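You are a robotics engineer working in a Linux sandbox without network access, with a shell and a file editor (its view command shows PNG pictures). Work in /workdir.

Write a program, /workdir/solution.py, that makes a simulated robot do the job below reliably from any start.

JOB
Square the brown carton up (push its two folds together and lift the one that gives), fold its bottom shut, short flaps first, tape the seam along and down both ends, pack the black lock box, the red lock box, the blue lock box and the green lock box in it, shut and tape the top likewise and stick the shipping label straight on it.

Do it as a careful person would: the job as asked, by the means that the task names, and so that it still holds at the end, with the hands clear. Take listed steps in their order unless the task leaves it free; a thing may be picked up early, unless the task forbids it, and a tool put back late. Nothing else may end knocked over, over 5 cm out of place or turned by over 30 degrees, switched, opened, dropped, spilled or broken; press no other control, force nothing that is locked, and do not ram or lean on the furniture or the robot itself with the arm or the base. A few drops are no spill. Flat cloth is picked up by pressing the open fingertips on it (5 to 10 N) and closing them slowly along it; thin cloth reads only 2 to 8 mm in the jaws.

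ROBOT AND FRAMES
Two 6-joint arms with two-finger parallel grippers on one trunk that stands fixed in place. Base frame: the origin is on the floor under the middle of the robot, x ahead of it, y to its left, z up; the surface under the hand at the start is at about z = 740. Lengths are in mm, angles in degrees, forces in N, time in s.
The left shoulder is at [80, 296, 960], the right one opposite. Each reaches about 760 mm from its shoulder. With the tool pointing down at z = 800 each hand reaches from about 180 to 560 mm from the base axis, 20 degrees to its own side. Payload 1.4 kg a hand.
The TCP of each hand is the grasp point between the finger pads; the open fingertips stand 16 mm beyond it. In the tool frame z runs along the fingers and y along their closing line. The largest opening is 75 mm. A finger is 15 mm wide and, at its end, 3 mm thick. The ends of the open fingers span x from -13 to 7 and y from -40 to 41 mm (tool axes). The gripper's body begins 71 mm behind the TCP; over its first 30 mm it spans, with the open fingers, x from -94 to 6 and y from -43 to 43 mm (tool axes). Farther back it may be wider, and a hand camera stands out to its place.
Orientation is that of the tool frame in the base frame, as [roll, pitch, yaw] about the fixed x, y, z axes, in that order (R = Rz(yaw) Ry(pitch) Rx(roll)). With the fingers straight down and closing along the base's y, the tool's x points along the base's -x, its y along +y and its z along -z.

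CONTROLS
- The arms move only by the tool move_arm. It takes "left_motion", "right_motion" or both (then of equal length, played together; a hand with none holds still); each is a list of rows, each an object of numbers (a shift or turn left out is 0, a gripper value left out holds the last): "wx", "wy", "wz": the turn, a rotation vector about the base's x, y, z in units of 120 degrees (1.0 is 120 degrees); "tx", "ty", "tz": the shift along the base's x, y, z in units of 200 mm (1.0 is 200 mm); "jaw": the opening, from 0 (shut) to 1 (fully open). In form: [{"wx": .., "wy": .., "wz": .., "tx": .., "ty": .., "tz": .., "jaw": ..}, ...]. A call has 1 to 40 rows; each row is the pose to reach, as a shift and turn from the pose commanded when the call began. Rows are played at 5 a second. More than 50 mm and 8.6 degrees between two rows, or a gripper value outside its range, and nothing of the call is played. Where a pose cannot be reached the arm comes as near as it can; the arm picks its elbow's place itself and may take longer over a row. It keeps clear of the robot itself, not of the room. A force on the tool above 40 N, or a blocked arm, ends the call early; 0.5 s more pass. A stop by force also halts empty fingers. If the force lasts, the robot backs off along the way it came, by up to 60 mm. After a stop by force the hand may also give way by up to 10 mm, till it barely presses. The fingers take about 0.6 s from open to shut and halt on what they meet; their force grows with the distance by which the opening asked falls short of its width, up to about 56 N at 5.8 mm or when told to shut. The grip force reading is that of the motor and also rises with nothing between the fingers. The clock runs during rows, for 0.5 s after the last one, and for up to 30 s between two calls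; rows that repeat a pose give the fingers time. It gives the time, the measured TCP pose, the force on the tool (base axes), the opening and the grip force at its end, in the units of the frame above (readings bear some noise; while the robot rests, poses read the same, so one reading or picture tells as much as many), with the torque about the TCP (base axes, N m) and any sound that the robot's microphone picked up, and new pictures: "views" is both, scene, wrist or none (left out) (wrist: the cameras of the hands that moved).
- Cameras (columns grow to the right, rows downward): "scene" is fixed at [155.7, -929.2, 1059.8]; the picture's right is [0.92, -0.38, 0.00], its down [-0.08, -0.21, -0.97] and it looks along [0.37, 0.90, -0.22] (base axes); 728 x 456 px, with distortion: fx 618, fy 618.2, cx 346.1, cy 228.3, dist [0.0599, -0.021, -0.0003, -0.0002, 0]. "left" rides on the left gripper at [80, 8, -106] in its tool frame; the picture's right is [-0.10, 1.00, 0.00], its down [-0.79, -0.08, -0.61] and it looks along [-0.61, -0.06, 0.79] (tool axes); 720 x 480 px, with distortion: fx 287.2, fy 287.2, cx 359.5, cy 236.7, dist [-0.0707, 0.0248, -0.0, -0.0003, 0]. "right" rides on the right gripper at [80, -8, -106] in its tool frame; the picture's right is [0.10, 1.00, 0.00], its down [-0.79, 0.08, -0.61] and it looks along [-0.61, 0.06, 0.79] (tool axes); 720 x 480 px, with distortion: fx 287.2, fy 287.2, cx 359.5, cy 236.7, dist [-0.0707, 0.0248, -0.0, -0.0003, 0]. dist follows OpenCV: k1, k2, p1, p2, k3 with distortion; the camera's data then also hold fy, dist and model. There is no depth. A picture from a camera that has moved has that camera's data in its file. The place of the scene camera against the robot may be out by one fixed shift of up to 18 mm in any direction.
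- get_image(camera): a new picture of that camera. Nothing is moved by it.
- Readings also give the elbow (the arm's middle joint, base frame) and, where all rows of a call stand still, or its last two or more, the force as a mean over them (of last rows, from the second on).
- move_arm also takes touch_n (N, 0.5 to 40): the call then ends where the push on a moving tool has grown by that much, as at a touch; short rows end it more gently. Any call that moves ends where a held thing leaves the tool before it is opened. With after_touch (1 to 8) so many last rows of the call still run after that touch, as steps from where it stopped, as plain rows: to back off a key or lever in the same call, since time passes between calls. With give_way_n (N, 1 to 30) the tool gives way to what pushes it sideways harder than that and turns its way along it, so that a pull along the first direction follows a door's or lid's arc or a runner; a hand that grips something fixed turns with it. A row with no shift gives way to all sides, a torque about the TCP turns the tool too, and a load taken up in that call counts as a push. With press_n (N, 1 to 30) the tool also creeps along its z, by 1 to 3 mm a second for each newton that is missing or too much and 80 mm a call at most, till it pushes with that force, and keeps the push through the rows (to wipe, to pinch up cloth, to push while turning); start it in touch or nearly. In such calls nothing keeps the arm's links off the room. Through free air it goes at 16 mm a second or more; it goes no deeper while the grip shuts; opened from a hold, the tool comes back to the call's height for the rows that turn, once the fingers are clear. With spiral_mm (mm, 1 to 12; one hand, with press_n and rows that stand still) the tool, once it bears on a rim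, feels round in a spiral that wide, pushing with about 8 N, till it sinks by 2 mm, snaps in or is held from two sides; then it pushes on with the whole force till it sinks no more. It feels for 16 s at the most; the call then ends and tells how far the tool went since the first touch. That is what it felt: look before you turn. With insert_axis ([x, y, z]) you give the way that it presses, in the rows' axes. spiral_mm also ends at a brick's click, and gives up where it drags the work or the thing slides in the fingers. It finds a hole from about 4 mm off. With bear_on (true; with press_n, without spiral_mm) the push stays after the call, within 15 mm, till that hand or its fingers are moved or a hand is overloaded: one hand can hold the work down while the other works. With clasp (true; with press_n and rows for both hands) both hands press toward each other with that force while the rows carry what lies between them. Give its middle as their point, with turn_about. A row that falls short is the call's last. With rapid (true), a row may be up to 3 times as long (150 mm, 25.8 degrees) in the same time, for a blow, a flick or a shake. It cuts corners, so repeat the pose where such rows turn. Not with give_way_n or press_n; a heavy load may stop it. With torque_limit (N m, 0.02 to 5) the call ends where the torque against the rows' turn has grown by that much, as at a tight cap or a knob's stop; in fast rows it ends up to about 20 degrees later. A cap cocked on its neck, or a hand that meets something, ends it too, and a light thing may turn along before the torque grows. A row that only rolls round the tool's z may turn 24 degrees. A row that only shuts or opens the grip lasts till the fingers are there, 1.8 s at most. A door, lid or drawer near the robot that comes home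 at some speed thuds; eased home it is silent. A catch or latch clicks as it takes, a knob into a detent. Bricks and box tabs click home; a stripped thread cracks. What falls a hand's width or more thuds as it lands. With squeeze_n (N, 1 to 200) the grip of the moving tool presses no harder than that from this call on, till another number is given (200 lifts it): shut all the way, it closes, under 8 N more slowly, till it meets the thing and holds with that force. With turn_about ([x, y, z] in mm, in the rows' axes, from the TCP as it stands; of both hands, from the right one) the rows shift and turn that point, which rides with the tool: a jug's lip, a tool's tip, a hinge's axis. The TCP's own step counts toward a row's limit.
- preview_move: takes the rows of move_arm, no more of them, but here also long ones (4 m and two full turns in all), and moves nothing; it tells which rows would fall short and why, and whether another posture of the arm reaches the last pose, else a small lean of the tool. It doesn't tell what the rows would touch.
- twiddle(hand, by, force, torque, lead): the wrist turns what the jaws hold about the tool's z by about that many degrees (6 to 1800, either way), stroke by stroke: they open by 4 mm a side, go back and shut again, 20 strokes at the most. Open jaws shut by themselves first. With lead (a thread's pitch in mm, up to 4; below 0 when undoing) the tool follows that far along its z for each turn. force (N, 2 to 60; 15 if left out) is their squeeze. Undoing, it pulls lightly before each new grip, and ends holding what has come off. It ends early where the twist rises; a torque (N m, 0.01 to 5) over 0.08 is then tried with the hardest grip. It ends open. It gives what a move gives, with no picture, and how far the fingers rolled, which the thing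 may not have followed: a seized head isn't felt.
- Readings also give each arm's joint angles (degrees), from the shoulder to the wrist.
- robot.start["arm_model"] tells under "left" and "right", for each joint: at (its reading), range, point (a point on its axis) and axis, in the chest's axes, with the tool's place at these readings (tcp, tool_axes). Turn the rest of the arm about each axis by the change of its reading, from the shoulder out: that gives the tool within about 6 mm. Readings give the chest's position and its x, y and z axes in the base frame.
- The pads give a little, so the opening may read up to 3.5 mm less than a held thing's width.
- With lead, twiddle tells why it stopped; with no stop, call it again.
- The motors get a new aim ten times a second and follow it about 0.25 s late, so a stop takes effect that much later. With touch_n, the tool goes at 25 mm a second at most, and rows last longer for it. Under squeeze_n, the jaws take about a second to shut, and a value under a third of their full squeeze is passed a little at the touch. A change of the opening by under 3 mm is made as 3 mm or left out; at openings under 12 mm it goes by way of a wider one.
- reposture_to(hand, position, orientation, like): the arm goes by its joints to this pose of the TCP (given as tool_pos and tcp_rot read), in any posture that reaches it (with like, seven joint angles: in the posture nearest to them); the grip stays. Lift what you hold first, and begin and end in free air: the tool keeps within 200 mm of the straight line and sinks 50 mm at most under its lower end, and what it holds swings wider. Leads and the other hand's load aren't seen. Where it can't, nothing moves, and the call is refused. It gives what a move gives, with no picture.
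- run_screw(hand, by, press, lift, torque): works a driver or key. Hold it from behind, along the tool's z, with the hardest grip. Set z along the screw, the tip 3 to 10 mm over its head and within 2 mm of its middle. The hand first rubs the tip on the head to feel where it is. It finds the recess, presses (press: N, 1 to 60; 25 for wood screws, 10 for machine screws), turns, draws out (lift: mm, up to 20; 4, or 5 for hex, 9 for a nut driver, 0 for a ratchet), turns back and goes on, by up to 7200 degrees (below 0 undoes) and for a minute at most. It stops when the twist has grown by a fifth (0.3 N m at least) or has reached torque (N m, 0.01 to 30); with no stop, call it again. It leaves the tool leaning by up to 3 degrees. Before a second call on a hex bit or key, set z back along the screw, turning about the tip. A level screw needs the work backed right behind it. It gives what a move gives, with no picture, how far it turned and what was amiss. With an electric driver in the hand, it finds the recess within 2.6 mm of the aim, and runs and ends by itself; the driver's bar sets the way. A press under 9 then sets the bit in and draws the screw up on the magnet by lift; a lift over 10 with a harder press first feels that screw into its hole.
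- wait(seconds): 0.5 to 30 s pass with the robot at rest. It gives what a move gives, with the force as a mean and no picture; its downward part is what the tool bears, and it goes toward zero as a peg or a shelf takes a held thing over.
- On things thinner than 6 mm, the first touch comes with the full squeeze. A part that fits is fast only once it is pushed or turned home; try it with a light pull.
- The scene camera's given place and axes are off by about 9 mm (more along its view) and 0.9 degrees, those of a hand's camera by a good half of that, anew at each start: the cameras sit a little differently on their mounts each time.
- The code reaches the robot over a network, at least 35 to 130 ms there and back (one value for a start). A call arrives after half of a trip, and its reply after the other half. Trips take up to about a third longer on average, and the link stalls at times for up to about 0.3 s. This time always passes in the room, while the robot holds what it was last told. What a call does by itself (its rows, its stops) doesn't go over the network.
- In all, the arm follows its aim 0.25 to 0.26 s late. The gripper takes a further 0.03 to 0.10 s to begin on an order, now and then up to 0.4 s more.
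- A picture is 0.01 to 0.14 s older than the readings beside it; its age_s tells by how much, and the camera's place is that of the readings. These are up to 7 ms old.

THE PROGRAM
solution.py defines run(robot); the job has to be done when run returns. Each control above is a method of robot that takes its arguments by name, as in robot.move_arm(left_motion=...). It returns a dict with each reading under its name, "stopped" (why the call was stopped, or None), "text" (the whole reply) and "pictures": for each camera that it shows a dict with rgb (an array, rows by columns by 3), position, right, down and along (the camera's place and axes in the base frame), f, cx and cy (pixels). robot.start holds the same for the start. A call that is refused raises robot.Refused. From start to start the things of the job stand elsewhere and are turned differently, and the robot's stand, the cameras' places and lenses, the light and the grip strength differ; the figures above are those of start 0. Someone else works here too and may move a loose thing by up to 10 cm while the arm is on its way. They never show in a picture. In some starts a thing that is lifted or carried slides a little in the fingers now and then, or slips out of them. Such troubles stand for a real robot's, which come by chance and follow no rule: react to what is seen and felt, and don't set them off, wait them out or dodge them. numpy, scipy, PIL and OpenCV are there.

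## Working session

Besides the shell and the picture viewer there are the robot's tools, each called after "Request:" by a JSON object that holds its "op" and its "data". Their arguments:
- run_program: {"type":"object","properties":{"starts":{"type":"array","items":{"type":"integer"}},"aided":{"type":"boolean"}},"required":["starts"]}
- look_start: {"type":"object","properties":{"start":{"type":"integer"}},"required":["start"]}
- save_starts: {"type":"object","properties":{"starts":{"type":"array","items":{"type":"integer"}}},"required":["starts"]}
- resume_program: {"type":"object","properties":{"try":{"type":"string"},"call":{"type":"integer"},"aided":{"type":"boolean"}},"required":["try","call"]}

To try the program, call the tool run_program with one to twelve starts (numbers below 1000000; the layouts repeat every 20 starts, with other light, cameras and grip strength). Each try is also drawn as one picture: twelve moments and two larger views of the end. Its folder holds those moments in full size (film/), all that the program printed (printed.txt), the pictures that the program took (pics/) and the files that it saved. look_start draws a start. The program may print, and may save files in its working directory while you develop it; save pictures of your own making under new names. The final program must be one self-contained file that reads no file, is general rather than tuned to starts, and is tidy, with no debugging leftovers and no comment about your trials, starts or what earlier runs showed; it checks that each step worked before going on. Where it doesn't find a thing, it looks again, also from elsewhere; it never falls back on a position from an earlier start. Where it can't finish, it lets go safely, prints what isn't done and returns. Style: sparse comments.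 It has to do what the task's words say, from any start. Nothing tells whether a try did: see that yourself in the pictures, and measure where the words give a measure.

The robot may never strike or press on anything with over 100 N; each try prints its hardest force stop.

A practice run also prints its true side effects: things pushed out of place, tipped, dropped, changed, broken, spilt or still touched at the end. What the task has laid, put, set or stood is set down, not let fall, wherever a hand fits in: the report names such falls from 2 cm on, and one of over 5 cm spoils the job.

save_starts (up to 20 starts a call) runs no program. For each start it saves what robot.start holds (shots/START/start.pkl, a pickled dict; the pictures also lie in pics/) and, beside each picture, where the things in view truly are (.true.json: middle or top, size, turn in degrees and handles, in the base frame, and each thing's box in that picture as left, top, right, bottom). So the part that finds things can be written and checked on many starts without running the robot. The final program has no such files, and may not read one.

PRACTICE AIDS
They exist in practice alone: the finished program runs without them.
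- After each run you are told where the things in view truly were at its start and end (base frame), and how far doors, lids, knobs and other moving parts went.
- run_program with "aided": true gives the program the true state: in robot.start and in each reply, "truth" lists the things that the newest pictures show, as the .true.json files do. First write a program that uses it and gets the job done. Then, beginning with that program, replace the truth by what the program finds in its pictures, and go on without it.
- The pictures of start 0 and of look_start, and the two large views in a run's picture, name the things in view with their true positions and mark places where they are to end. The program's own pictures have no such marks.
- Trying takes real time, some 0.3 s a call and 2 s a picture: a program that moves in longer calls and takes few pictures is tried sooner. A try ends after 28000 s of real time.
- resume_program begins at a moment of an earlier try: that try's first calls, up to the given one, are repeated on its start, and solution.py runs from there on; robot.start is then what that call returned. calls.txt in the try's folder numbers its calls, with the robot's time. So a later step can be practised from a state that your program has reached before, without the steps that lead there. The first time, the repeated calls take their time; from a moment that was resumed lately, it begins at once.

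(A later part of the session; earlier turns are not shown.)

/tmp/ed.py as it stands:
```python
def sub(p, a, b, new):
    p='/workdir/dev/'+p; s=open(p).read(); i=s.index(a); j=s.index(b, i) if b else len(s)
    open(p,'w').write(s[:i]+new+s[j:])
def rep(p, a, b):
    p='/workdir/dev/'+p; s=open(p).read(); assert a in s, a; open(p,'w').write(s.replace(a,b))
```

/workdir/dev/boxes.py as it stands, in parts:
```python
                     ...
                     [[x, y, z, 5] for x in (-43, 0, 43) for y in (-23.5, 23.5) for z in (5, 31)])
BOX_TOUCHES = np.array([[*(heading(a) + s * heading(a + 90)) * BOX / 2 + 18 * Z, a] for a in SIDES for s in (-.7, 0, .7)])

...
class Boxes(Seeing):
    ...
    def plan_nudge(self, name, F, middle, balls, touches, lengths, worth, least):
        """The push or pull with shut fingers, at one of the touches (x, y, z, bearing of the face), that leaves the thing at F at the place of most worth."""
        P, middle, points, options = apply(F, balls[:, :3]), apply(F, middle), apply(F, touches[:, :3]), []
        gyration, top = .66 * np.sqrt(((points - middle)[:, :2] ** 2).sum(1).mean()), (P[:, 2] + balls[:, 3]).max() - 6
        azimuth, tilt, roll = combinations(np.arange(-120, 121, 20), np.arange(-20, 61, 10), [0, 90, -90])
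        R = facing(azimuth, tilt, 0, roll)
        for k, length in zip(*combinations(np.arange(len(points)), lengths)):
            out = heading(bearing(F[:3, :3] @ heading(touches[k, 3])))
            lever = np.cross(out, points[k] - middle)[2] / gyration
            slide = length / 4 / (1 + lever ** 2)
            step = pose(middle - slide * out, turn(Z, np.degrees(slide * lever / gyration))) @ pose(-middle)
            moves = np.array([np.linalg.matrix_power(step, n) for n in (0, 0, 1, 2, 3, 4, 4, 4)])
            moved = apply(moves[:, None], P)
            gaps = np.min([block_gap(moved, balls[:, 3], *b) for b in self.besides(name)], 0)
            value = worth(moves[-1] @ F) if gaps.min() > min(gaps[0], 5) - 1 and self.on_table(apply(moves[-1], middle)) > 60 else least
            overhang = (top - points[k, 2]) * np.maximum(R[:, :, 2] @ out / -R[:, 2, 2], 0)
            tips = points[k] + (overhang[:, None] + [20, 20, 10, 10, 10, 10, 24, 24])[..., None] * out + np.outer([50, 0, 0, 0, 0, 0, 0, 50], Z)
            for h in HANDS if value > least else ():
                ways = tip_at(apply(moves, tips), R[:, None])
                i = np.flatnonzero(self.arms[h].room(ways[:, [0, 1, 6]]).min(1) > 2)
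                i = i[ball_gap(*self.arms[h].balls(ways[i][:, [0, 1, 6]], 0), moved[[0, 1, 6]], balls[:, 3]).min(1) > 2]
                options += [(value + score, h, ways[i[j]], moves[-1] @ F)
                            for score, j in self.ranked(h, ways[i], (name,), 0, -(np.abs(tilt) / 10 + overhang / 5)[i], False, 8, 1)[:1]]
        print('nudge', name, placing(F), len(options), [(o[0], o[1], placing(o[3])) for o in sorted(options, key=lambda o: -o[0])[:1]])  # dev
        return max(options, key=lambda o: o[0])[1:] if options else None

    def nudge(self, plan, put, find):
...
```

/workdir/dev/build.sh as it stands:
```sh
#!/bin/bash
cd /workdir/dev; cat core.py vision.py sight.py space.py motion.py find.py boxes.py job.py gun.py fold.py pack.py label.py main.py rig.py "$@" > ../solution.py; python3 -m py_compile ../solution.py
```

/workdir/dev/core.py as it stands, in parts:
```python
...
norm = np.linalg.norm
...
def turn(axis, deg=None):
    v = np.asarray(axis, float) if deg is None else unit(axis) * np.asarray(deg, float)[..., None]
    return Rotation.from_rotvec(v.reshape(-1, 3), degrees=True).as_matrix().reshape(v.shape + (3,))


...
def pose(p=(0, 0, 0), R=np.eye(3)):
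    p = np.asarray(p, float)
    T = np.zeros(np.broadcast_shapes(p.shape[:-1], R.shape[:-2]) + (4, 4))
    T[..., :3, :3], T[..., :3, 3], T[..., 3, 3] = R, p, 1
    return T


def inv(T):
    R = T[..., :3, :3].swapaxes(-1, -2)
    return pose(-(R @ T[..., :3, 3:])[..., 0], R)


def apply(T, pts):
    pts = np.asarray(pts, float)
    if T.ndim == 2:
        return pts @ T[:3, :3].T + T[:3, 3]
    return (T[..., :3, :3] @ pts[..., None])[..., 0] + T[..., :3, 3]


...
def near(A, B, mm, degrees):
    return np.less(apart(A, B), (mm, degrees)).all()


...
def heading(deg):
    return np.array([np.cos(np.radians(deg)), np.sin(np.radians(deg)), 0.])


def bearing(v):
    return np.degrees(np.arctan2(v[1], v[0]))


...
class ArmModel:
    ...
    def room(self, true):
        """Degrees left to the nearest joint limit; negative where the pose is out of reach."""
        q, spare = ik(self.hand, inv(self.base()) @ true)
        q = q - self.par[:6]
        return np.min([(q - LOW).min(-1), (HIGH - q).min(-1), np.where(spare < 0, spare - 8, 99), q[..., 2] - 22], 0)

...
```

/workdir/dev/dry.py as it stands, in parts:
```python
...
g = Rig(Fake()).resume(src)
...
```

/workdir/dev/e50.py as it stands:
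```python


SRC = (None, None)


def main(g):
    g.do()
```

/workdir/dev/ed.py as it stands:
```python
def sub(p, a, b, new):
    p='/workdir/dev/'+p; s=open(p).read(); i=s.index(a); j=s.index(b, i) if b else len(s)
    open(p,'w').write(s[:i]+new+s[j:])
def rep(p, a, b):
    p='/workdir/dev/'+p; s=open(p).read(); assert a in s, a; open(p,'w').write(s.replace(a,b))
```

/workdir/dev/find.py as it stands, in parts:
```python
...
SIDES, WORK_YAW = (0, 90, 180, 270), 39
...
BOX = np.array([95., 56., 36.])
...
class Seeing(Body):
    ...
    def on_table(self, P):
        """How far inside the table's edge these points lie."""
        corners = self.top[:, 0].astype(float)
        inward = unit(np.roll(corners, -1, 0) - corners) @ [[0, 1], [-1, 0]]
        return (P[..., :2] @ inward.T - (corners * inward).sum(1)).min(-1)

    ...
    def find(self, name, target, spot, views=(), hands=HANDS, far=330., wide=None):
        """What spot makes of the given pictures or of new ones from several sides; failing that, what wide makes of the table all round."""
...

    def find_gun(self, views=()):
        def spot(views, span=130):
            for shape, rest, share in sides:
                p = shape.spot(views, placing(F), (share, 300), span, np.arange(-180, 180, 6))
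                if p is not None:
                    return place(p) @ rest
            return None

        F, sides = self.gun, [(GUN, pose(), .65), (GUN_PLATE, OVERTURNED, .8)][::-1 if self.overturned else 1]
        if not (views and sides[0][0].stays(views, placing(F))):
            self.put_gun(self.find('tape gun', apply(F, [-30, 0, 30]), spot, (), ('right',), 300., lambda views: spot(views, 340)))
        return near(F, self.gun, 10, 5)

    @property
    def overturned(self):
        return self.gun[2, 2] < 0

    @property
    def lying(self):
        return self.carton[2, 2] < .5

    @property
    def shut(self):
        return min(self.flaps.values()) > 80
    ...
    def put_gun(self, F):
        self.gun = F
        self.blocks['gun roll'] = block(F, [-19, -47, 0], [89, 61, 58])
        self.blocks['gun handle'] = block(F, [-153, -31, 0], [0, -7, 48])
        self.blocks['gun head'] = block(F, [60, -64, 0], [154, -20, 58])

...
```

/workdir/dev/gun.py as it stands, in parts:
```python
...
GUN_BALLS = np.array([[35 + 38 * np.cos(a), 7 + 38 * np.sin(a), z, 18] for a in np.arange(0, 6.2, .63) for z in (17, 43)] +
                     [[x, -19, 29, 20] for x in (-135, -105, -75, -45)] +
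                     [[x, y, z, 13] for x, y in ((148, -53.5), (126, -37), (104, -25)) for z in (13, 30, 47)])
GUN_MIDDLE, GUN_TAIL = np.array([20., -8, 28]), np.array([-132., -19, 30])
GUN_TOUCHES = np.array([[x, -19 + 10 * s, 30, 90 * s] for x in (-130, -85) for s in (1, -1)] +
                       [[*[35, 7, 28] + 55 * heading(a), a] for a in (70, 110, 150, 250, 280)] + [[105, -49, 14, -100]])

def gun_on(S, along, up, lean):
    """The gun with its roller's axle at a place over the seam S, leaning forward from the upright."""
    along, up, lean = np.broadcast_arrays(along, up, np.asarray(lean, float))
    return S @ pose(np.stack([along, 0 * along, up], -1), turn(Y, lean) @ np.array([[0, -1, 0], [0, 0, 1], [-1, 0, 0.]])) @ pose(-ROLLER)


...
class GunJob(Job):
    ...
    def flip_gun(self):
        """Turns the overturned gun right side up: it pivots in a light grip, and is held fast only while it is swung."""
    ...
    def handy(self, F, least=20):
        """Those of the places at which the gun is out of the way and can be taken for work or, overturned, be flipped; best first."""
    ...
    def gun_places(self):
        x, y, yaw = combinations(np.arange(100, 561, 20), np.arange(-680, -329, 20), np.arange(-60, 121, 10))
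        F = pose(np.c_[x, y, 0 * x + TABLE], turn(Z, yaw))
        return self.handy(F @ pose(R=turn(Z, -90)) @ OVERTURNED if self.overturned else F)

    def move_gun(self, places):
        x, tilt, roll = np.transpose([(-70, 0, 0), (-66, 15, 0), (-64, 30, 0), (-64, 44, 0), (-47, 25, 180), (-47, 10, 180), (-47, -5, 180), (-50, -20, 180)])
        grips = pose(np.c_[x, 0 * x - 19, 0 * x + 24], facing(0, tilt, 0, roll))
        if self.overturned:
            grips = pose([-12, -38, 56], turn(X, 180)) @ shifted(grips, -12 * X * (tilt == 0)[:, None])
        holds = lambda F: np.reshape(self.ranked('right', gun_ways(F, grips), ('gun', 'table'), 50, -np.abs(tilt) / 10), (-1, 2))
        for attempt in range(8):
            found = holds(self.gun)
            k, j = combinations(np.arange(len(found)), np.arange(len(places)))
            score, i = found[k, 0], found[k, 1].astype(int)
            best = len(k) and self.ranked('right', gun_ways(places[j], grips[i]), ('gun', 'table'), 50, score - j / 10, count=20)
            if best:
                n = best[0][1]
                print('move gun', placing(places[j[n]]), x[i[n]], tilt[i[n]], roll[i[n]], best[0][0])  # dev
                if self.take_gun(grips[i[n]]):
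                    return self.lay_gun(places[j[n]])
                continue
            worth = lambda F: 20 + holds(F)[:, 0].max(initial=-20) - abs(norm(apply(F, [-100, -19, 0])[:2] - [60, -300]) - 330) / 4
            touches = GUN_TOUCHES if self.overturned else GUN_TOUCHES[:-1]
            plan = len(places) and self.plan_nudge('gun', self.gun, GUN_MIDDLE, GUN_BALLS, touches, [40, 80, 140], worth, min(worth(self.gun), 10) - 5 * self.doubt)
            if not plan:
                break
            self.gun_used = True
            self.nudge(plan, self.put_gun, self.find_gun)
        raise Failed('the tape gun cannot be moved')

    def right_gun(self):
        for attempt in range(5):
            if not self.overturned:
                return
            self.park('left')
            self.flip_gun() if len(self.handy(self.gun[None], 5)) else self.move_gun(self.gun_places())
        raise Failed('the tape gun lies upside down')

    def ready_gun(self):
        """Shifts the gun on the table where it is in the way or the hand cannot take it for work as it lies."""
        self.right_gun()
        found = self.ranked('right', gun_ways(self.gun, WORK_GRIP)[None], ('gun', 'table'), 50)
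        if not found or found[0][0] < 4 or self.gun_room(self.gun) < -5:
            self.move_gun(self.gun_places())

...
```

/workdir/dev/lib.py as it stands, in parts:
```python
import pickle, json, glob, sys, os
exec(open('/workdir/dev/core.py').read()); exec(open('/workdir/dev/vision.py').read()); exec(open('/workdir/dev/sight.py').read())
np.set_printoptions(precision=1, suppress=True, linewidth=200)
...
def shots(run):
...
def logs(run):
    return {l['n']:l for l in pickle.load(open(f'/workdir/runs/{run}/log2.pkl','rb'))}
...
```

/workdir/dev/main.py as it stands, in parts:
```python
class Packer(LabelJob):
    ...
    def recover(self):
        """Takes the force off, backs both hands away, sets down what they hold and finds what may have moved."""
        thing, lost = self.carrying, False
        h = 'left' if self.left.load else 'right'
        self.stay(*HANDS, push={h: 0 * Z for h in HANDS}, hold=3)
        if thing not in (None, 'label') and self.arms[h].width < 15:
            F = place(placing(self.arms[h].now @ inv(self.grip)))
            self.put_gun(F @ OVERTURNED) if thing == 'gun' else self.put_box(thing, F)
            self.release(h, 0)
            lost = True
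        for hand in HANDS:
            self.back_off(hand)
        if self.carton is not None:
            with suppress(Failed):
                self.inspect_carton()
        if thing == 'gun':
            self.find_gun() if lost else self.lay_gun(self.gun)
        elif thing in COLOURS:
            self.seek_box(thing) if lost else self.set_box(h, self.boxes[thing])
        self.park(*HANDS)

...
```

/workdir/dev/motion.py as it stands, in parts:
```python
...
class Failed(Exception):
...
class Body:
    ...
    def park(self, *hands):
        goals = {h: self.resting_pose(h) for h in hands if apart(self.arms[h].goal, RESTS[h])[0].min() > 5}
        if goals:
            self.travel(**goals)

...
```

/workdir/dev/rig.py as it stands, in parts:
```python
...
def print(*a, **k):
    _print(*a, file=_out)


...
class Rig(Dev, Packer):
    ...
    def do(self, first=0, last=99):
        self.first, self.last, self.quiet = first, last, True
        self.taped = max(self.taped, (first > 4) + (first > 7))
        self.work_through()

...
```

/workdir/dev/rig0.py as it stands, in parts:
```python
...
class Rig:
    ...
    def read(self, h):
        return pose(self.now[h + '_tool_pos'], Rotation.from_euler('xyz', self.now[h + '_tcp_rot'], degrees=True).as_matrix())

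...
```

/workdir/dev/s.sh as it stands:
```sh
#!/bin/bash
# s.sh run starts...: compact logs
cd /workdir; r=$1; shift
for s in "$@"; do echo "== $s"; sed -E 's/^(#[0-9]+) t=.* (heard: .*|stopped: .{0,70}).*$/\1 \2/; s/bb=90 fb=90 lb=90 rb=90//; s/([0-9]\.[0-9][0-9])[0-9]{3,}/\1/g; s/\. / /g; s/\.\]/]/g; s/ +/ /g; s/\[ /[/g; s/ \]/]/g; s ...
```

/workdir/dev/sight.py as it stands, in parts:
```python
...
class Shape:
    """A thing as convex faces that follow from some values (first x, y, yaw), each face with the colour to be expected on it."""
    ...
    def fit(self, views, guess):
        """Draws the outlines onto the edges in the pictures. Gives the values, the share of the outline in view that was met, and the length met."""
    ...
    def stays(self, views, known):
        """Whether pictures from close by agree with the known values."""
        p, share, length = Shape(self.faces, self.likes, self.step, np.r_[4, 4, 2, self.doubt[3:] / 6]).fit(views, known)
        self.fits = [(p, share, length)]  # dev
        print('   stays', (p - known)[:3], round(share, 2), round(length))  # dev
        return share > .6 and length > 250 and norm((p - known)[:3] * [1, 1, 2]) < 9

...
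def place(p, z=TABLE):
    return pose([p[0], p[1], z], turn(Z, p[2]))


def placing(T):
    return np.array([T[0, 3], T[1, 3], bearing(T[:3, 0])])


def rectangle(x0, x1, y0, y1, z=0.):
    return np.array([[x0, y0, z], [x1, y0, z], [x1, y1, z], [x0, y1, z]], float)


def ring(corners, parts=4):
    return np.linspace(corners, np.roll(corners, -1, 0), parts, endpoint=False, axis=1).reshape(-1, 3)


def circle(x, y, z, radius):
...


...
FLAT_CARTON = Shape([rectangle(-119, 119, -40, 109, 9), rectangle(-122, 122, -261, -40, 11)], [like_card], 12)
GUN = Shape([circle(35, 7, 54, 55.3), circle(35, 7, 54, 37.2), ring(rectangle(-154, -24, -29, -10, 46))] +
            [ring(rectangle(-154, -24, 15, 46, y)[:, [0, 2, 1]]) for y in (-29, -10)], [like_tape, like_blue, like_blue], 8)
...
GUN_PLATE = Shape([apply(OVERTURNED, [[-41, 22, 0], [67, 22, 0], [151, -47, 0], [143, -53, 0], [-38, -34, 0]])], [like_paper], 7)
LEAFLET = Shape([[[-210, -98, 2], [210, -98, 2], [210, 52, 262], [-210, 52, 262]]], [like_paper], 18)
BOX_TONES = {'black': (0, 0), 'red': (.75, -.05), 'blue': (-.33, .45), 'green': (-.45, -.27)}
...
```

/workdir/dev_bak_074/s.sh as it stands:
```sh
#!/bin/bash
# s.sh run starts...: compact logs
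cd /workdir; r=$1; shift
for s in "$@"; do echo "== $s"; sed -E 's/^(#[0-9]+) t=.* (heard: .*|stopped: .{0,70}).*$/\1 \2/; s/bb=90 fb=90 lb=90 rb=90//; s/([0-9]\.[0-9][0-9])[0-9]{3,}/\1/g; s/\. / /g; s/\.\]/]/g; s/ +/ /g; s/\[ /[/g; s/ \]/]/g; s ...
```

View /workdir/v/m.png

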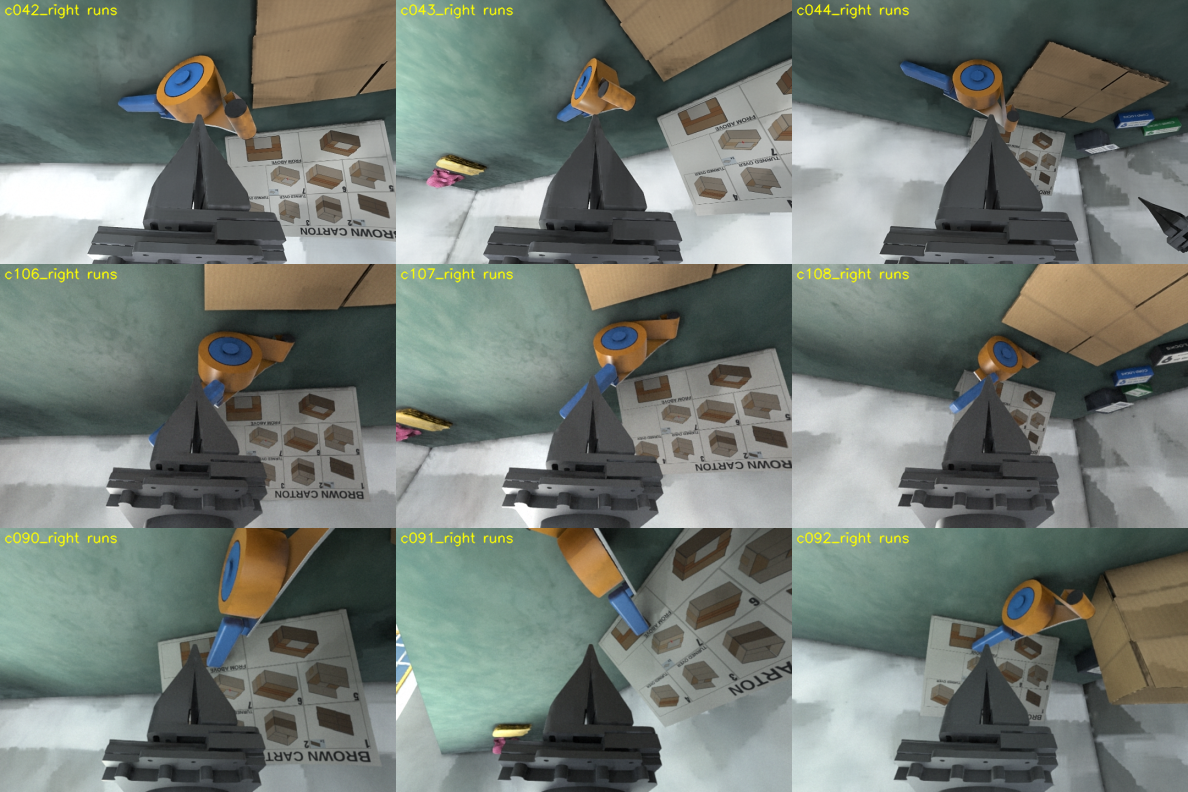

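```bash
cd /workdir; cat > /tmp/ed1.py <<'E'
from ed import *
sub('sight.py', "GUN = Shape([circle", "LEAFLET =", '''GUN_HANDLE = [ring(rectangle(-154, -24, -29, -10, z)) for z in (46, 15)] + [ring(rectangle(-154, -24, 15, 46, y)[:, [0, 2, 1]]) for y in (-29, -10)]
GUN_FACES = np.array([circle(35, 7, 6, 55.3), circle(35, 7, 54, 55.3), circle(35, 7, 54, 37.2)] + GUN_HANDLE)
GUN = Shape(GUN_FACES[[1, 2, 3, 5, 6]], [like_tape, like_blue], 8)
OVERTURNED = pose(27 * Z, turn(Y, -4) @ turn(X, 180)) @ pose(-29 * Z)
GUN_PLATE = Shape([apply(OVERTURNED, [[-41, 22, 0], [67, 22, 0], [151, -47, 0], [143, -53, 0], [-38, -34, 0]])], [like_paper], 7)
ON_EDGE = [pose([0, -29, z], turn(X, -90) @ turn(Z, angle)) for z, angle in ((48.5, -22), (86.5, 49.7), (46, 186.4))]
GUN_RESTS = [(GUN, pose(), .65), (GUN_PLATE, OVERTURNED, .9)] + [(Shape(apply(R, GUN_FACES), [like_tape, like_tape, like_blue], 8), R, .65) for R in ON_EDGE]
''')
sub('find.py', "    def find_gun(self", "    @property\n    def lying", '''    def find_gun(self, views=()):
        def spot(views, span=130):
            fits = []
            for shape, rest, least in rests:
                p = shape.spot(views, placing(F), (least, 300), span, np.arange(-180, 180, 6), lambda p: self.on_table(p) > -20)
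                if p is not None:
                    p, share, length = shape.fit(views, p)
                    fits.append((share ** 3 * length, place(p) @ rest))
                    if share > .88 and near(F, fits[-1][1], 130, 20):
                        break
            return max(fits, key=lambda f: f[0])[1] if fits else None

        F = self.gun
        rests = sorted(GUN_RESTS, key=lambda r: -r[1][2, :3] @ F[2, :3])
        if not (views and rests[0][0].stays(views, placing(F @ inv(rests[0][1])))):
            self.put_gun(self.find('tape gun', apply(F, [-30, 0, 30]), spot, (), ('right',), 300., lambda views: spot(views, 340)))
        return near(F, self.gun, 10, 5)

    @property
    def overturned(self):
        return self.gun[2, 2] < -.5

''')
E
cd dev; PYTHONPATH=. python3 /tmp/ed1.py; cd ..; cat > dev/t_edge.py <<'E'
exec(open('/workdir/dev/lib.py').read())
import time
for run,ns in (('083_start1',(42,43,44)),('083_start15',(106,107,108)),('082_start14',(86,87,88,89,90)),('082_start13',(92,93)),('083_start0',(43,)),('081_start233',(156,))):
    S=shots(run); L=logs(run)
    for n in ns:
        if (n,'r') not in S: continue
        t=L[n]['memo']['known']['blue tape gun']; v=S[n,'r']; t0=time.time(); out=[]
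        for shape,rest,least in GUN_RESTS:
            p=shape.spot([v],[t['centre'][0]+50,t['centre'][1]-40,0],(.3,100),130,np.arange(-180,180,6))
            if p is None: out.append('-'); continue
            p,sh,ln=shape.fit([v],p); F=place(p)@rest
            out.append(f"{sh:.2f}/{ln:.0f}/d{norm(apply(F,[0,0,29])-t['centre']):.0f}")
        print(run,n,t['centre'][2],t['tilt'],*out,round(time.time()-t0))
E
python3 dev/t_edge.py 2>&1 | tail -20
```

```text
083_start1 42 789.0 90 0.41/415/d47 0.47/141/d97 0.90/1327/d3 0.64/776/d43 0.50/766/d73 4
083_start1 43 789.0 90 0.38/382/d41 - 0.79/1178/d3 0.68/696/d43 0.48/643/d73 4
083_start1 44 789.0 90 0.62/699/d26 0.38/153/d64 0.91/1384/d1 0.49/746/d42 0.53/791/d70 4
083_start15 106 827.0 90 0.41/294/d61 0.58/269/d175 0.48/686/d42 0.91/798/d3 0.52/686/d67 4
083_start15 107 827.0 90 0.42/358/d63 0.62/286/d187 0.48/751/d41 0.91/922/d4 0.51/754/d68 4
083_start15 108 827.0 90 0.35/319/d69 0.75/246/d135 0.47/705/d42 0.85/805/d2 0.56/729/d65 4
082_start14 89 789.0 90 - - - - - 3
082_start14 90 789.0 90 0.34/352/d21 0.32/146/d81 0.79/1165/d1 0.51/654/d42 0.46/655/d71 4
082_start13 92 802.0 90 0.38/379/d61 0.65/299/d180 0.56/851/d14 0.69/793/d30 0.52/761/d72 4
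082_start13 93 802.0 90 0.30/239/d98 0.49/226/d132 0.39/514/d105 - 0.36/471/d107 4
081_start233 156 767.0 174 0.31/218/d187 0.61/217/d154 0.37/310/d197 0.36/188/d193 0.40/282/d176 3
```

```bash
cd /workdir; cat > /tmp/ed1.py <<'E'
from ed import *
rep('boxes.py', "* BOX / 2 + 18 * Z, a] for a in SIDES", "* BOX / 2 + 18 * Z, *heading(a)] for a in SIDES")
rep('boxes.py', "(x, y, z, bearing of the face)", "(point, way out)")
rep('boxes.py', "out = heading(bearing(F[:3, :3] @ heading(touches[k, 3])))", "out = heading(bearing(F[:3, :3] @ touches[k, 3:]))")
sub('gun.py', "GUN_TOUCHES = ", "\n\ndef gun_on", '''GUN_TOUCHES = np.array([[x, -19 + 10 * s, 30, *s * Y] for x in (-130, -85) for s in (1, -1)] +
                       [[*[35, 7, 28] + 55 * heading(a), *heading(a)] for a in (70, 110, 150, 250, 280)] + [[105, -49, 14, *heading(-100)]])
''')
sub('gun.py', "    def right_gun(self):", "    def ready_gun(self):", '''    def topple_gun(self):
        """Tips the gun off its edge, onto its back if there is room."""
        F = self.gun
        middle = [35, 7, 29] + 35 * F[2, :3]
        touches = np.array([[*middle + 27 * out, *out] for out in (Z, -Z)])
        plan = self.plan_nudge('gun', F, middle, GUN_BALLS, touches, [70], lambda G: (F - G)[:3, 3] @ F[:3, 2] / 5, -99)
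        self.nudge(plan, self.put_gun, self.find_gun) if plan else self.find_gun()

    def right_gun(self):
        for attempt in range(6):
            if self.gun[2, 2] > .5:
                return
            self.park('left')
            if not self.overturned:
                self.topple_gun()
            elif len(self.handy(self.gun[None], 5)):
                self.flip_gun()
            else:
                self.move_gun(self.gun_places())
        raise Failed('the tape gun does not lie right side up')

''')
rep('main.py', "self.put_gun(F @ OVERTURNED) if", "self.put_gun(F @ ON_EDGE[0]) if")
E
cd dev; PYTHONPATH=. python3 /tmp/ed1.py; cat > e55.py <<'E'

SRC = (None, None)


def main(g):
    g.do(0, 2)
    mirror = pose([0, -38, 0]) @ OVERTURNED
    for k in range(2):
        F = g.gun
        g.put_gun(F @ mirror)
        places = g.gun_places() @ inv(mirror)
        g.put_gun(F)
        g.move_gun(places[3 * k:])
        g.put_gun(g.gun @ mirror)
        g.find_gun = lambda views=(): True
        g.flip_gun()
        del g.find_gun
        g.put_gun(g.gun @ mirror)
        for g.doubt in range(3):
            try:
                g.find_gun()
                t = g.known['blue tape gun']
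                print('landed', g.count, t['centre'], t['yaw'], t['tilt'], g.overturned)
                g.ready_gun()
                print('READY', g.count, g.known['blue tape gun']['tilt'])
                break
            except Failed as e:
                print('Trouble', g.count, e)
                g.recover()
        else:
            return
        g.doubt = 0
E
./build.sh e55.py; grep -n "def show_gun" -A14 rig.py | cut -c1-220; cd ..; N=2500 dev/dr.sh 17 "g.do=lambda *a: Rig.do(g,1,2); g.known['blue tape gun']=dict(centre=0,yaw=0,tilt=0); main(g); g.put_gun(place([540,-420,113])@ON_EDGE[0]); g.topple_gun(); g.put_gun(place([590,-380,81])@ON_EDGE[1]); g.topple_gun()" 082_start0 | tail -22
```

```text
167:    def show_gun(self, held=True):
168-        t = self.truth().get('blue tape gun')
169-        if not held:
170-            return print('   flip', self.count, self.right.now[:3, 3], self.right.width, self.reply['right_finger_force'], t and (t['centre'], t['yaw'], t['tilt'], t['foot_top_z']), self.right.exerted())
171-        F = self.right.now @ inv(self.grip)
172-        print('   gun', self.count, self.right.width, t and ('err', apply(F, 29 * Z) - apply(self.gauge, t['centre']), round(wrap(bearing(F[:3, 0]) - t['yaw'] - bearing(self.gauge[:3, 0])), 1), t['tilt']), 'F', self.
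173-
174-    def show_label(self):
175-        t, G = self.truth().get('shipping label'), self.label_place()
176-        print('   label', self.count, self.left.width, t and (apply(inv(G) @ self.gauge, t['centre']), round(wrap(t['yaw'] + bearing(self.gauge[:3, 0]) - bearing(G[:3, 0]), 180), 1), t['tilt'], np.array(t['foot_top_z
177-
178-    def show_packed(self):
179-        K, T = self.carton_true('top'), self.truth()
180-        at = lambda K, F: np.r_[(inv(K) @ F)[:2, 3], wrap(bearing((inv(K) @ F)[:3, 0]) - 90, 180)]
181-        K = K is not None and (K if K[:3, 0] @ self.carton[:3, 0] > 0 else K @ pose(R=turn(Z, 180)))
landed 40 0 0 0 True
nudge gun [397.5 -437.4 170 ] 12 [(30.4, 'right', array([330.8, -463.3, -168.9]))]
nudge gun [330.8 -463.3 -168.9] 10 [(36.9, 'right', array([323.5, -448 , -152.9]))]
nudge gun [323.5 -448 -152.9] 8 [(36.1, 'right', array([327.2, -481.4, -142.9]))]
nudge gun [327.2 -481.4 -142.9] 7 [(34.4, 'right', array([336.7, -513.7, -132.9]))]
move gun [418 -479.6 -10 ] -70 0 0 27.4
flip 71 [418 -479.6 -10 ]
move gun [420 -540 50.] -47 -5 180 29.5
READY 94 0
move gun [426.6 -462.6 -10 ] -70 0 0 30.0
flip 104 [418 -499.6 -10 ]
landed 117 0 0 0 True
nudge gun [397.5 -457.4 170 ] 12 [(28.3, 'right', array([330.8, -483.3, -168.9]))]
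nudge gun [330.8 -483.3 -168.9] 10 [(39.4, 'right', array([319.2, -464.4, -142.9]))]
nudge gun [319.2 -464.4 -142.9] 7 [(37.9, 'right', array([328.6, -496.7, -133 ]))]
move gun [418 -479.6 -10 ] -70 0 0 25.6
flip 142 [418 -479.6 -10 ]
move gun [420 -540 50.] -47 -5 180 29.5
READY 165 0
nudge gun [566.7 -408.7 113 ] 1 [(28.0, 'right', array([631.1, -381.3, 113 ]))]
nudge gun [618.6 -384.5 81 ] 0 []
 end 408.2 10
```

Request:
{"op": "run_program", "data": {"starts": [0,14,19], "aided": true}}

```text
start 0: the program ran to its end; ended at 393 s after 152 calls; force stops 0; side effects: none; picture: runs/084_start0/film.png
truly, at the start (base frame, mm): brown carton middle [415.0, -91.0, 742.0], turned -110.0 degrees; black lock box middle [336.0, 121.0, 758.0], turned -149.0 degrees; brown carton inside top [378.0, -78.0, 818.0], turned -110.0 degrees; red lock box middle [314.0, 288.0, 758.0], turned 158.0 degrees; blue lock box middle [522.0, 112.0, 758.0], turned 165.0 degrees; green lock box middle [478.0, 234.0, 758.0], turned -9.0 degrees; shipping label middle [679.0, 115.0, 815.0], turned -83.0 degrees; brown carton front bottom flap middle [336.0, -63.0, 742.0], turned to 0.0 degrees (shut 90.0, open 0.0); brown carton left bottom flap middle [352.0, -31.0, 748.0], turned to 0.0 degrees (shut 90.0, open 0.0); brown carton back bottom flap middle [286.0, -204.0, 751.0], turned to 0.0 degrees (shut 90.0, open 0.0); brown carton left wall middle [427.0, -58.0, 748.0], turned to 2.0 degrees (shut 90.0, open 0.0); brown carton back wall middle [365.0, -232.0, 751.0], turned to 178.0 degrees (shut 90.0, open 0.0); brown carton right bottom flap middle [278.0, -239.0, 744.0], turned to -0.0 degrees (shut 90.0, open 0.0); brown carton right wall middle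 [353.0, -266.0, 744.0], turned to 2.0 degrees (shut 90.0, open 0.0); brown carton left top flap middle [502.0, -85.0, 748.0], turned to 0.0 degrees (shut 90.0, open 0.0); brown carton front top flap middle [494.0, -120.0, 742.0], turned to 0.0 degrees (shut 90.0, open 0.0)
truly, at the end (base frame, mm): brown carton middle [415.0, -87.0, 742.0], turned -112.0 degrees; black lock box middle [336.0, 121.0, 758.0], turned -149.0 degrees; brown carton inside top [378.0, -72.0, 818.0], turned -112.0 degrees; red lock box middle [314.0, 288.0, 758.0], turned 158.0 degrees; blue lock box middle [522.0, 112.0, 758.0], turned 165.0 degrees; green lock box middle [478.0, 234.0, 758.0], turned -9.0 degrees; shipping label middle [679.0, 115.0, 815.0], turned -83.0 degrees; blue tape gun middle [406.0, -539.0, 769.0], turned 49.0 degrees; brown carton right top flap middle [420.0, -288.0, 744.0], turned to -0.0 degrees (shut 90.0, open 0.0); brown carton right wall middle [346.0, -259.0, 744.0], turned to 2.0 degrees (shut 90.0, open 0.0); brown carton back top flap middle [437.0, -257.0, 751.0], turned to 0.0 degrees (shut 90.0, open 0.0); brown carton back wall middle [359.0, -226.0, 751.0], turned to 178.0 degrees (shut 90.0, open 0.0); brown carton right bottom flap middle [272.0, -229.0, 744.0], turned to -0.0 degrees (shut 90.0, open 0.0); brown carton back bottom flap middle [281.0, -195.0, 751.0], turned to 0.0 degrees (shut 90.0, open 0.0); brown carton left bottom flap middle [353.0, -25.0, 748.0], turned to 0.0 degrees (shut 90.0, open 0.0)
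truly, parts that move: brown carton front bottom flap turns from 90 (shut) to 0 (open) degrees: 0 at the start, 0 to 0 on the way, 0 at the end; brown carton left bottom flap turns from 90 (shut) to 0 (open) degrees: 0 at the start, 0 to 0 on the way, 0 at the end; brown carton back bottom flap turns from 90 (shut) to 0 (open) degrees: 0 at the start, 0 to 0 on the way, 0 at the end; brown carton left wall turns from 90 (shut) to 0 (open) degrees: 2 at the start, 2 to 2 on the way, 2 at the end; brown carton back wall turns from 90 (shut) to 0 (open) degrees: 178 at the start, 178 to 178 on the way, 178 at the end; brown carton right bottom flap turns from 90 (shut) to 0 (open) degrees: -0 at the start, -0 to -0 on the way, -0 at the end; brown carton right wall turns from 90 (shut) to 0 (open) degrees: 2 at the start, 2 to 2 on the way, 2 at the end; brown carton left top flap turns from 90 (shut) to 0 (open) degrees: 0 at the start, 0 to 0 on the way, 0 at the end

start 14: the program ran to its end; ended at 661 s after 205 calls; force stops 0; side effects: none; picture: runs/084_start14/film.png
truly, at the start (base frame, mm): brown carton middle [326.0, -115.0, 742.0], turned -80.0 degrees; black lock box middle [311.0, 66.0, 758.0], turned 10.0 degrees; brown carton inside top [287.0, -121.0, 818.0], turned -80.0 degrees; red lock box middle [326.0, 274.0, 758.0], turned 41.0 degrees; blue lock box middle [462.0, 65.0, 758.0], turned -7.0 degrees; green lock box middle [477.0, 172.0, 758.0], turned -21.0 degrees; shipping label middle [651.0, 146.0, 815.0], turned -67.0 degrees; brown carton left wall middle [320.0, -80.0, 748.0], turned to 2.0 degrees (shut 90.0, open 0.0); brown carton left bottom flap middle [241.0, -94.0, 748.0], turned to 0.0 degrees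 (shut 90.0, open 0.0); brown carton left top flap middle [399.0, -66.0, 748.0], turned to 0.0 degrees (shut 90.0, open 0.0); brown carton front bottom flap middle [243.0, -129.0, 742.0], turned to 0.0 degrees (shut 90.0, open 0.0); brown carton front top flap middle [408.0, -100.0, 742.0], turned to 0.0 degrees (shut 90.0, open 0.0); brown carton back wall middle [351.0, -262.0, 751.0], turned to 178.0 degrees (shut 90.0, open 0.0); brown carton back bottom flap middle [269.0, -277.0, 751.0], turned to 0.0 degrees (shut 90.0, open 0.0); brown carton back top flap middle [434.0, -248.0, 751.0], turned to 0.0 degrees (shut 90.0, open 0.0); brown carton right wall middle [357.0, -297.0, 744.0], turned to 2.0 degrees (shut 90.0, open 0.0)
truly, at the end (base frame, mm): black lock box middle [311.0, 66.0, 758.0], turned 10.0 degrees; brown carton inside top [287.0, -121.0, 818.0], turned -80.0 degrees; red lock box middle [326.0, 274.0, 758.0], turned 41.0 degrees; blue lock box middle [461.0, 318.0, 758.0], turned -81.0 degrees; green lock box middle [477.0, 172.0, 758.0], turned -21.0 degrees; shipping label middle [651.0, 146.0, 815.0], turned -67.0 degrees; blue tape gun middle [418.0, -521.0, 769.0], turned 50.0 degrees; brown carton right bottom flap middle [278.0, -311.0, 744.0], turned to -0.0 degrees (shut 90.0, open 0.0); brown carton right wall middle [357.0, -297.0, 744.0], turned to 2.0 degrees (shut 90.0, open 0.0); brown carton back wall middle [351.0, -262.0, 751.0], turned to 178.0 degrees (shut 90.0, open 0.0); brown carton back bottom flap middle [269.0, -277.0, 751.0], turned to 0.0 degrees (shut 90.0, open 0.0); brown carton right top flap middle [436.0, -283.0, 744.0], turned to -0.0 degrees (shut 90.0, open 0.0); brown carton back top flap middle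 [434.0, -248.0, 751.0], turned to 0.0 degrees (shut 90.0, open 0.0); brown carton front bottom flap middle [243.0, -129.0, 742.0], turned to 0.0 degrees (shut 90.0, open 0.0)
truly, parts that move: brown carton left wall turns from 90 (shut) to 0 (open) degrees: 2 at the start, 2 to 2 on the way, 2 at the end; brown carton left bottom flap turns from 90 (shut) to 0 (open) degrees: 0 at the start, 0 to 0 on the way, 0 at the end; brown carton left top flap turns from 90 (shut) to 0 (open) degrees: 0 at the start, 0 to 0 on the way, 0 at the end; brown carton front bottom flap turns from 90 (shut) to 0 (open) degrees: 0 at the start, 0 to 0 on the way, 0 at the end; brown carton front top flap turns from 90 (shut) to 0 (open) degrees: 0 at the start, 0 to 0 on the way, 0 at the end; brown carton back wall turns from 90 (shut) to 0 (open) degrees: 178 at the start, 178 to 178 on the way, 178 at the end; brown carton back bottom flap turns from 90 (shut) to 0 (open) degrees: 0 at the start, 0 to 0 on the way, 0 at the end; brown carton back top flap turns from 90 (shut) to 0 (open) degrees: 0 at the start, 0 to 0 on the way, 0 at the end

start 19: the program ran to its end; ended at 486 s after 186 calls; force stops 0; side effects: none; picture: runs/084_start19/film.png
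truly, at the start (base frame, mm): brown carton middle [327.0, -166.0, 742.0], turned -119.0 degrees; black lock box middle [467.0, -10.0, 758.0], turned -30.0 degrees; brown carton inside top [292.0, -146.0, 818.0], turned -119.0 degrees; red lock box middle [578.0, 158.0, 758.0], turned -157.0 degrees; blue lock box middle [649.0, 34.0, 758.0], turned -91.0 degrees; green lock box middle [581.0, -233.0, 758.0], turned 19.0 degrees; shipping label middle [676.0, -105.0, 815.0], turned -145.0 degrees; brown carton left wall middle [344.0, -135.0, 748.0], turned to 2.0 degrees (shut 90.0, open 0.0); brown carton back wall middle [254.0, -297.0, 751.0], turned to 178.0 degrees (shut 90.0, open 0.0); brown carton front top flap middle [400.0, -207.0, 742.0], turned to 0.0 degrees (shut 90.0, open 0.0); brown carton left top flap middle [414.0, -174.0, 748.0], turned to 0.0 degrees (shut 90.0, open 0.0); brown carton back top flap middle [327.0, -337.0, 751.0], turned to 0.0 degrees (shut 90.0, open 0.0); brown carton front bottom flap middle [254.0, -125.0, 742.0], turned to 0.0 degrees (shut 90.0, open 0.0); brown carton left bottom flap middle [274.0, -96.0, 748.0], turned to 0.0 degrees (shut 90.0, open 0.0); brown carton back bottom flap middle [181.0, -256.0, 751.0], turned to 0.0 degrees (shut 90.0, open 0.0); carton leaflet middle [537.0, -563.0, 873.0], turned -145.0 degrees
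truly, at the end (base frame, mm): brown carton middle [327.0, -166.0, 742.0], turned -119.0 degrees; black lock box middle [458.0, 113.0, 758.0], turned 20.0 degrees; brown carton inside top [292.0, -146.0, 818.0], turned -119.0 degrees; red lock box middle [578.0, 158.0, 758.0], turned -157.0 degrees; blue lock box middle [649.0, 34.0, 758.0], turned -91.0 degrees; green lock box middle [680.0, -289.0, 758.0], turned 20.0 degrees; shipping label middle [676.0, -105.0, 815.0], turned -145.0 degrees; blue tape gun middle [98.0, -546.0, 769.0], turned -20.0 degrees; brown carton right wall middle [237.0, -327.0, 744.0], turned to 2.0 degrees (shut 90.0, open 0.0); brown carton back bottom flap middle [181.0, -256.0, 751.0], turned to 0.0 degrees (shut 90.0, open 0.0); brown carton back wall middle [254.0, -297.0, 751.0], turned to 178.0 degrees (shut 90.0, open 0.0); brown carton right top flap middle [307.0, -366.0, 744.0], turned to -0.0 degrees (shut 90.0, open 0.0); brown carton back top flap middle [327.0, -337.0, 751.0], turned to 0.0 degrees (shut 90.0, open 0.0)
truly, parts that move: brown carton left wall turns from 90 (shut) to 0 (open) degrees: 2 at the start, 2 to 2 on the way, 2 at the end; brown carton back wall turns from 90 (shut) to 0 (open) degrees: 178 at the start, 178 to 178 on the way, 178 at the end; brown carton front top flap turns from 90 (shut) to 0 (open) degrees: 0 at the start, 0 to 0 on the way, 0 at the end; brown carton left top flap turns from 90 (shut) to 0 (open) degrees: 0 at the start, 0 to 0 on the way, 0 at the end; brown carton back top flap turns from 90 (shut) to 0 (open) degrees: 0 at the start, 0 to 0 on the way, 0 at the end; brown carton front bottom flap turns from 90 (shut) to 0 (open) degrees: 0 at the start, 0 to 0 on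 the way, 0 at the end; brown carton left bottom flap turns from 90 (shut) to 0 (open) degrees: 0 at the start, 0 to 0 on the way, 0 at the end; brown carton back bottom flap turns from 90 (shut) to 0 (open) degrees: 0 at the start, 0 to 0 on the way, 0 at the end
```

```bash
cd /workdir; G="landed|Trouble|READY|stopped|Error|FAILED|nudge|flip|move gun" W=150 T=30 dev/s.sh 084 0 14 19
```

```text
== 0
 flip 31 [286.5 -441 1064.8] 22.1 11.4 ([311.0, -427.0, 937.0], -10.0, 85, [781.0, 1093.0]) [1.9 0.3 -1.5]
 flip 33 [347.8 -448.2 1050.7] 21.8 55.3 ([310.0, -427.0, 922.0], 171.0, 112, [769.0, 1076.0]) [-0.2 0.3 0.2]
 flip 34 [343.7 -447.4 1016.8] 21.8 55.0 ([306.0, -426.0, 889.0], 171.0, 112, [735.0, 1042.0]) [0.9 -0.2 -6.7]
 flip 36 [507.4 -478.5 774.1] 21.9 17.4 ([385.0, -441.0, 767.0], 170.0, 176, [727.0, 808.0]) [1.6 0.6 -1.8]
landed 40 [385.0, -444.0, 767.0] 170.0 176 True
nudge gun [395.9 -443.7 170.5] 13 [(30.09, 'right', array([329.5, -470.1, -168.4]))]
move gun [418 -479.6 -10] -70 0 0 18.33
flip 60 [416.5 -471.9 -9.4]
 flip 66 [288.9 -429.9 1062.2] 22.1 9.8 ([305.0, -447.0, 927.0], -2.0, 98, [770.0, 1084.0]) [0.3 -0.3 0.4]
 flip 68 [349.5 -440.2 1049.6] 21.8 55.2 ([301.0, -449.0, 916.0], 168.0, 71, [760.0, 1071.0]) [-0.5 -0.2 0.9]
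 flip 69 [345.4 -439 1022.5] 21.8 55.4 ([297.0, -447.0, 889.0], 168.0, 71, [734.0, 1044.0]) [1.4 -0.9 -10.1]
 flip 71 [512.1 -467.6 779.3] 21.9 18.2 ([379.0, -459.0, 769.0], 169.0, 0, [740.0, 798.0]) [1.4 -0.4 -3.4]
move gun [420 -540 50] -47 -5 180 29.5
READY 85 0
move gun [426.6 -462.6 -10] -70 0 0 30.0
flip 95 [413.9 -494.1 -9.7]
 flip 99 [287.1 -456.3 1063.1] 22.1 9.1 ([307.0, -443.0, 935.0], -11.0, 86, [779.0, 1090.0]) [0.4 0.7 -0]
 flip 101 [347.5 -462.1 1051.4] 21.8 55.3 ([305.0, -439.0, 925.0], 170.0, 114, [772.0, 1077.0]) [-0.2 -0.1 -0.1]
 flip 102 [345.5 -462.4 1012.9] 21.8 55.1 ([301.0, -439.0, 887.0], 171.0, 114, [735.0, 1039.0]) [0.5 -0.3 -4.8]
 flip 104 [509.2 -496.2 774.1] 21.9 17.9 ([388.0, -456.0, 767.0], 169.0, 176, [728.0, 807.0]) [1.4 0.5 -1.8]
landed 108 [388.0, -460.0, 768.0] 169.0 174 True
nudge gun [399.8 -457.2 169.9] 12 [(27.81, 'right', array([333.1, -482.9, -169]))]
move gun [418 -479.6 -10] -70 0 0 18.83
flip 127 [416.3 -468.1 -9.3]
 flip 133 [287.7 -425.9 1060.5] 22.1 12.6 ([308.0, -444.0, 929.0], -4.0, 99, [772.0, 1086.0]) [-0.2 -0.1 1.4]
 flip 135 [348.9 -437.5 1048.9] 21.8 55.1 ([306.0, -447.0, 916.0], 167.0, 72, [760.0, 1072.0]) [-0.2 -0.1 0.9]
 flip 136 [344.8 -434.9 1022.7] 21.8 55.1 ([303.0, -444.0, 890.0], 168.0, 72, [734.0, 1046.0]) [1.3 -0.9 -10.1]
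 flip 138 [509 -464.2 780.9] 22.1 17.9 ([379.0, -457.0, 770.0], 169.0, 1, [738.0, 801.0]) [1.7 -0.3 -3.9]
move gun [420 -540 50] -47 -5 180 29.5
READY 152 0
== 14
 flip 84 [309.4 -567.6 1051.3] 21.7 58.6 ([275.0, -567.0, 920.0], 150.0, 74, [764.0, 1076.0]) [-0.4 -0 -0.3]
 flip 85 [304.7 -563.4 1022] 21.7 60.0 ([270.0, -563.0, 891.0], 150.0, 74, [735.0, 1047.0]) [1.4 -1.9 -8.4]
 flip 87 [453.9 -647.7 776.5] 22.0 18.6 ([333.0, -602.0, 769.0], 151.0, 0, [740.0, 798.0]) [1.7 -1 -3.2]
move gun [440 -540 40] -47 -5 180 29.2
READY 101 0
move gun [393 -564.3 -20] -70 0 0 30.0
flip 111 [375 -595.7 -20]
 flip 115 [258.5 -533.9 1061.9] 22.0 12.9 ([298.0, -529.0, 939.0], -22.0, 81, [783.0, 1096.0]) [-0.6 0.7 1.7]
 flip 117 [316.4 -556.6 1052.8] 21.7 59.6 ([298.0, -533.0, 926.0], 162.0, 108, [771.0, 1082.0]) [0.2 0.4 -1.1]
 flip 118 [313.2 -556.1 1015.8] 21.7 58.9 ([294.0, -533.0, 890.0], 164.0, 109, [733.0, 1046.0]) [0.9 -0.2 -5.3]
 flip 120 [469.8 -614.7 773.4] 22.0 17.2 ([360.0, -557.0, 768.0], 159.0, 177, [732.0, 804.0]) [1.2 0.3 -1.1]
landed 124 [360.0, -561.0, 767.0] 159.0 176 True
nudge gun [366.1 -560.9 159.3] 16 [(26.76, 'right', array([355.8, -505.2, -144.6]))]
move gun [358.2 -619 -30] -70 0 0 30.0
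flip 145 [359.9 -613.6 -29.5]
nudge gun [211.1 -536.9 149.1] 0 []
flip 152 [366.9 -594.7 -30.8]
flip 160 [367 -585.6 -32.8]
 flip 167 [277.2 -507.2 1086.1] 0.0 33.8 ([368.0, -577.0, 767.0], -36.0, 176, [727.0, 808.0]) [-0.3 0.3 -3.8]
 flip 169 [322 -534.5 1061.1] 0.0 33.8 ([368.0, -577.0, 767.0], -36.0, 176, [727.0, 808.0]) [0 -0.1 -4.3]
 flip 170 [318.4 -533.2 1012.1] 0.0 34.1 ([368.0, -577.0, 767.0], -36.0, 176, [727.0, 808.0]) [0 0.1 -3.3]
flip 172 [369.5 -578 -34.5]
 flip 179 [272.3 -486.9 1060.1] 22.0 11.7 ([292.0, -519.0, 931.0], -32.0, 102, [774.0, 1088.0]) [-0.5 0.1 1.3]
 flip 181 [324.4 -524.1 1050.1] 21.7 58.8 ([293.0, -521.0, 918.0], 142.0, 75, [761.0, 1075.0]) [-0.5 0.2 0.2]
 flip 182 [318.7 -519.5 1023.6] 21.7 58.6 ([289.0, -518.0, 892.0], 143.0, 76, [736.0, 1048.0]) [1.9 -1.8 -9.6]
 flip 184 [463.1 -617.6 775] 22.0 18.7 ([350.0, -557.0, 769.0], 144.0, 1, [740.0, 799.0]) [0.4 -0.7 -1.6]
Trouble 188 the tape gun does not lie right side up
landed 195 [350.0, -557.0, 769.0] 144.0 0 False
move gun [420 -520 50] -47 -5 180 26.03
READY 205 0
== 19
 flip 51 [67.8 -553.3 1063.1] 21.8 15.2 ([103.0, -586.0, 946.0], -63.0, 80, [789.0, 1103.0]) [0.6 -0.4 0.1]
 flip 53 [99.8 -609.2 1050.1] 21.8 53.6 ([105.0, -592.0, 927.0], 123.0, 107, [771.0, 1083.0]) [-0.1 0.7 0.4]
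 flip 54 [97.3 -606.8 1013.8] 21.8 53.1 ([101.0, -590.0, 891.0], 125.0, 107, [734.0, 1047.0]) [0.5 -0.8 -5.1]
 flip 56 [180.1 -750.4 777.3] 21.8 17.1 ([136.0, -647.0, 768.0], 120.0, 176, [726.0, 809.0]) [1.3 -1.2 -3]
landed 60 [134.0, -650.0, 767.0] 120.0 176 True
move gun [118.2 -679 -30] -47 -5 180 8.60
move gun [119 -678.2 -60] -70 0 0 30.0
flip 85 [121.2 -678.9 -58.6]
 flip 92 [69 -557.3 1062] 22.1 10.8 ([74.0, -603.0, 933.0], -58.0, 102, [777.0, 1089.0]) [0.1 0.2 1]
 flip 94 [103.2 -610.9 1051.3] 21.8 53.4 ([77.0, -603.0, 919.0], 120.0, 75, [762.0, 1075.0]) [-0.5 0.1 -0.7]
 flip 95 [102.1 -604.7 1023.7] 21.8 53.3 ([76.0, -598.0, 892.0], 121.0, 76, [736.0, 1048.0]) [0.2 -3.3 -10.8]
 flip 97 [190.9 -752.4 774.5] 22.1 16.6 ([112.0, -656.0, 769.0], 121.0, 0, [740.0, 799.0]) [0.1 -1.4 -2.6]
move gun [100 -540 -20] -47 -5 180 29.5
READY 111 0
move gun [132.9 -661 -60] -70 0 0 30.0
flip 121 [98.8 -675.7 -60.2]
 flip 125 [49.1 -553.3 1063] 22.1 11.8 ([82.0, -582.0, 944.0], -64.0, 82, [787.0, 1101.0]) [0.4 0.2 0.7]
 flip 127 [81.2 -609 1050.2] 21.8 53.4 ([84.0, -588.0, 927.0], 122.0, 109, [771.0, 1082.0]) [-0.1 0.8 0.5]
 flip 128 [77.9 -608.5 1012.2] 21.8 52.5 ([79.0, -587.0, 889.0], 124.0, 110, [733.0, 1045.0]) [0.6 -0.6 -4.3]
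 flip 130 [160.1 -749.9 776.5] 21.8 16.6 ([116.0, -645.0, 768.0], 120.0, 176, [727.0, 808.0]) [1.3 -1.7 -3.5]
landed 134 [114.0, -647.0, 767.0] 120.0 176 True
move gun [118.2 -679 -30] -47 -5 180 8.60
move gun [119 -678.2 -60] -70 0 0 30.0
flip 160 [125 -675.2 -58.5]
 flip 167 [73.6 -552.5 1062.2] 22.1 10.0 ([78.0, -594.0, 936.0], -55.0, 101, [779.0, 1093.0]) [-0 -0.4 0.5]
 flip 169 [107.4 -608 1049.6] 21.8 53.4 ([79.0, -598.0, 921.0], 120.0, 74, [765.0, 1077.0]) [-0.7 0.4 0.3]
 flip 170 [104.6 -602.1 1019.4] 21.8 53.5 ([77.0, -592.0, 892.0], 121.0, 74, [736.0, 1047.0]) [0.3 -2.6 -8.8]
 flip 172 [194.9 -746.6 775.2] 21.8 17.6 ([118.0, -654.0, 769.0], 121.0, 1, [740.0, 799.0]) [0 -1.3 -2.4]
move gun [100 -540 -20] -47 -5 180 29.5
READY 186 0
```

```bash
cd /workdir; python3 - <<'E'
import sys; sys.path.insert(0,'/workdir/dev')
from ed import *
rep('gun.py', "        for attempt in range(6):\n            if self.gun[2, 2] > .5:", "        for attempt in range(8):\n            if self.gun[2, 2] > .5:")
E
dev/build.sh e50.py
```

```text
(no output)
```

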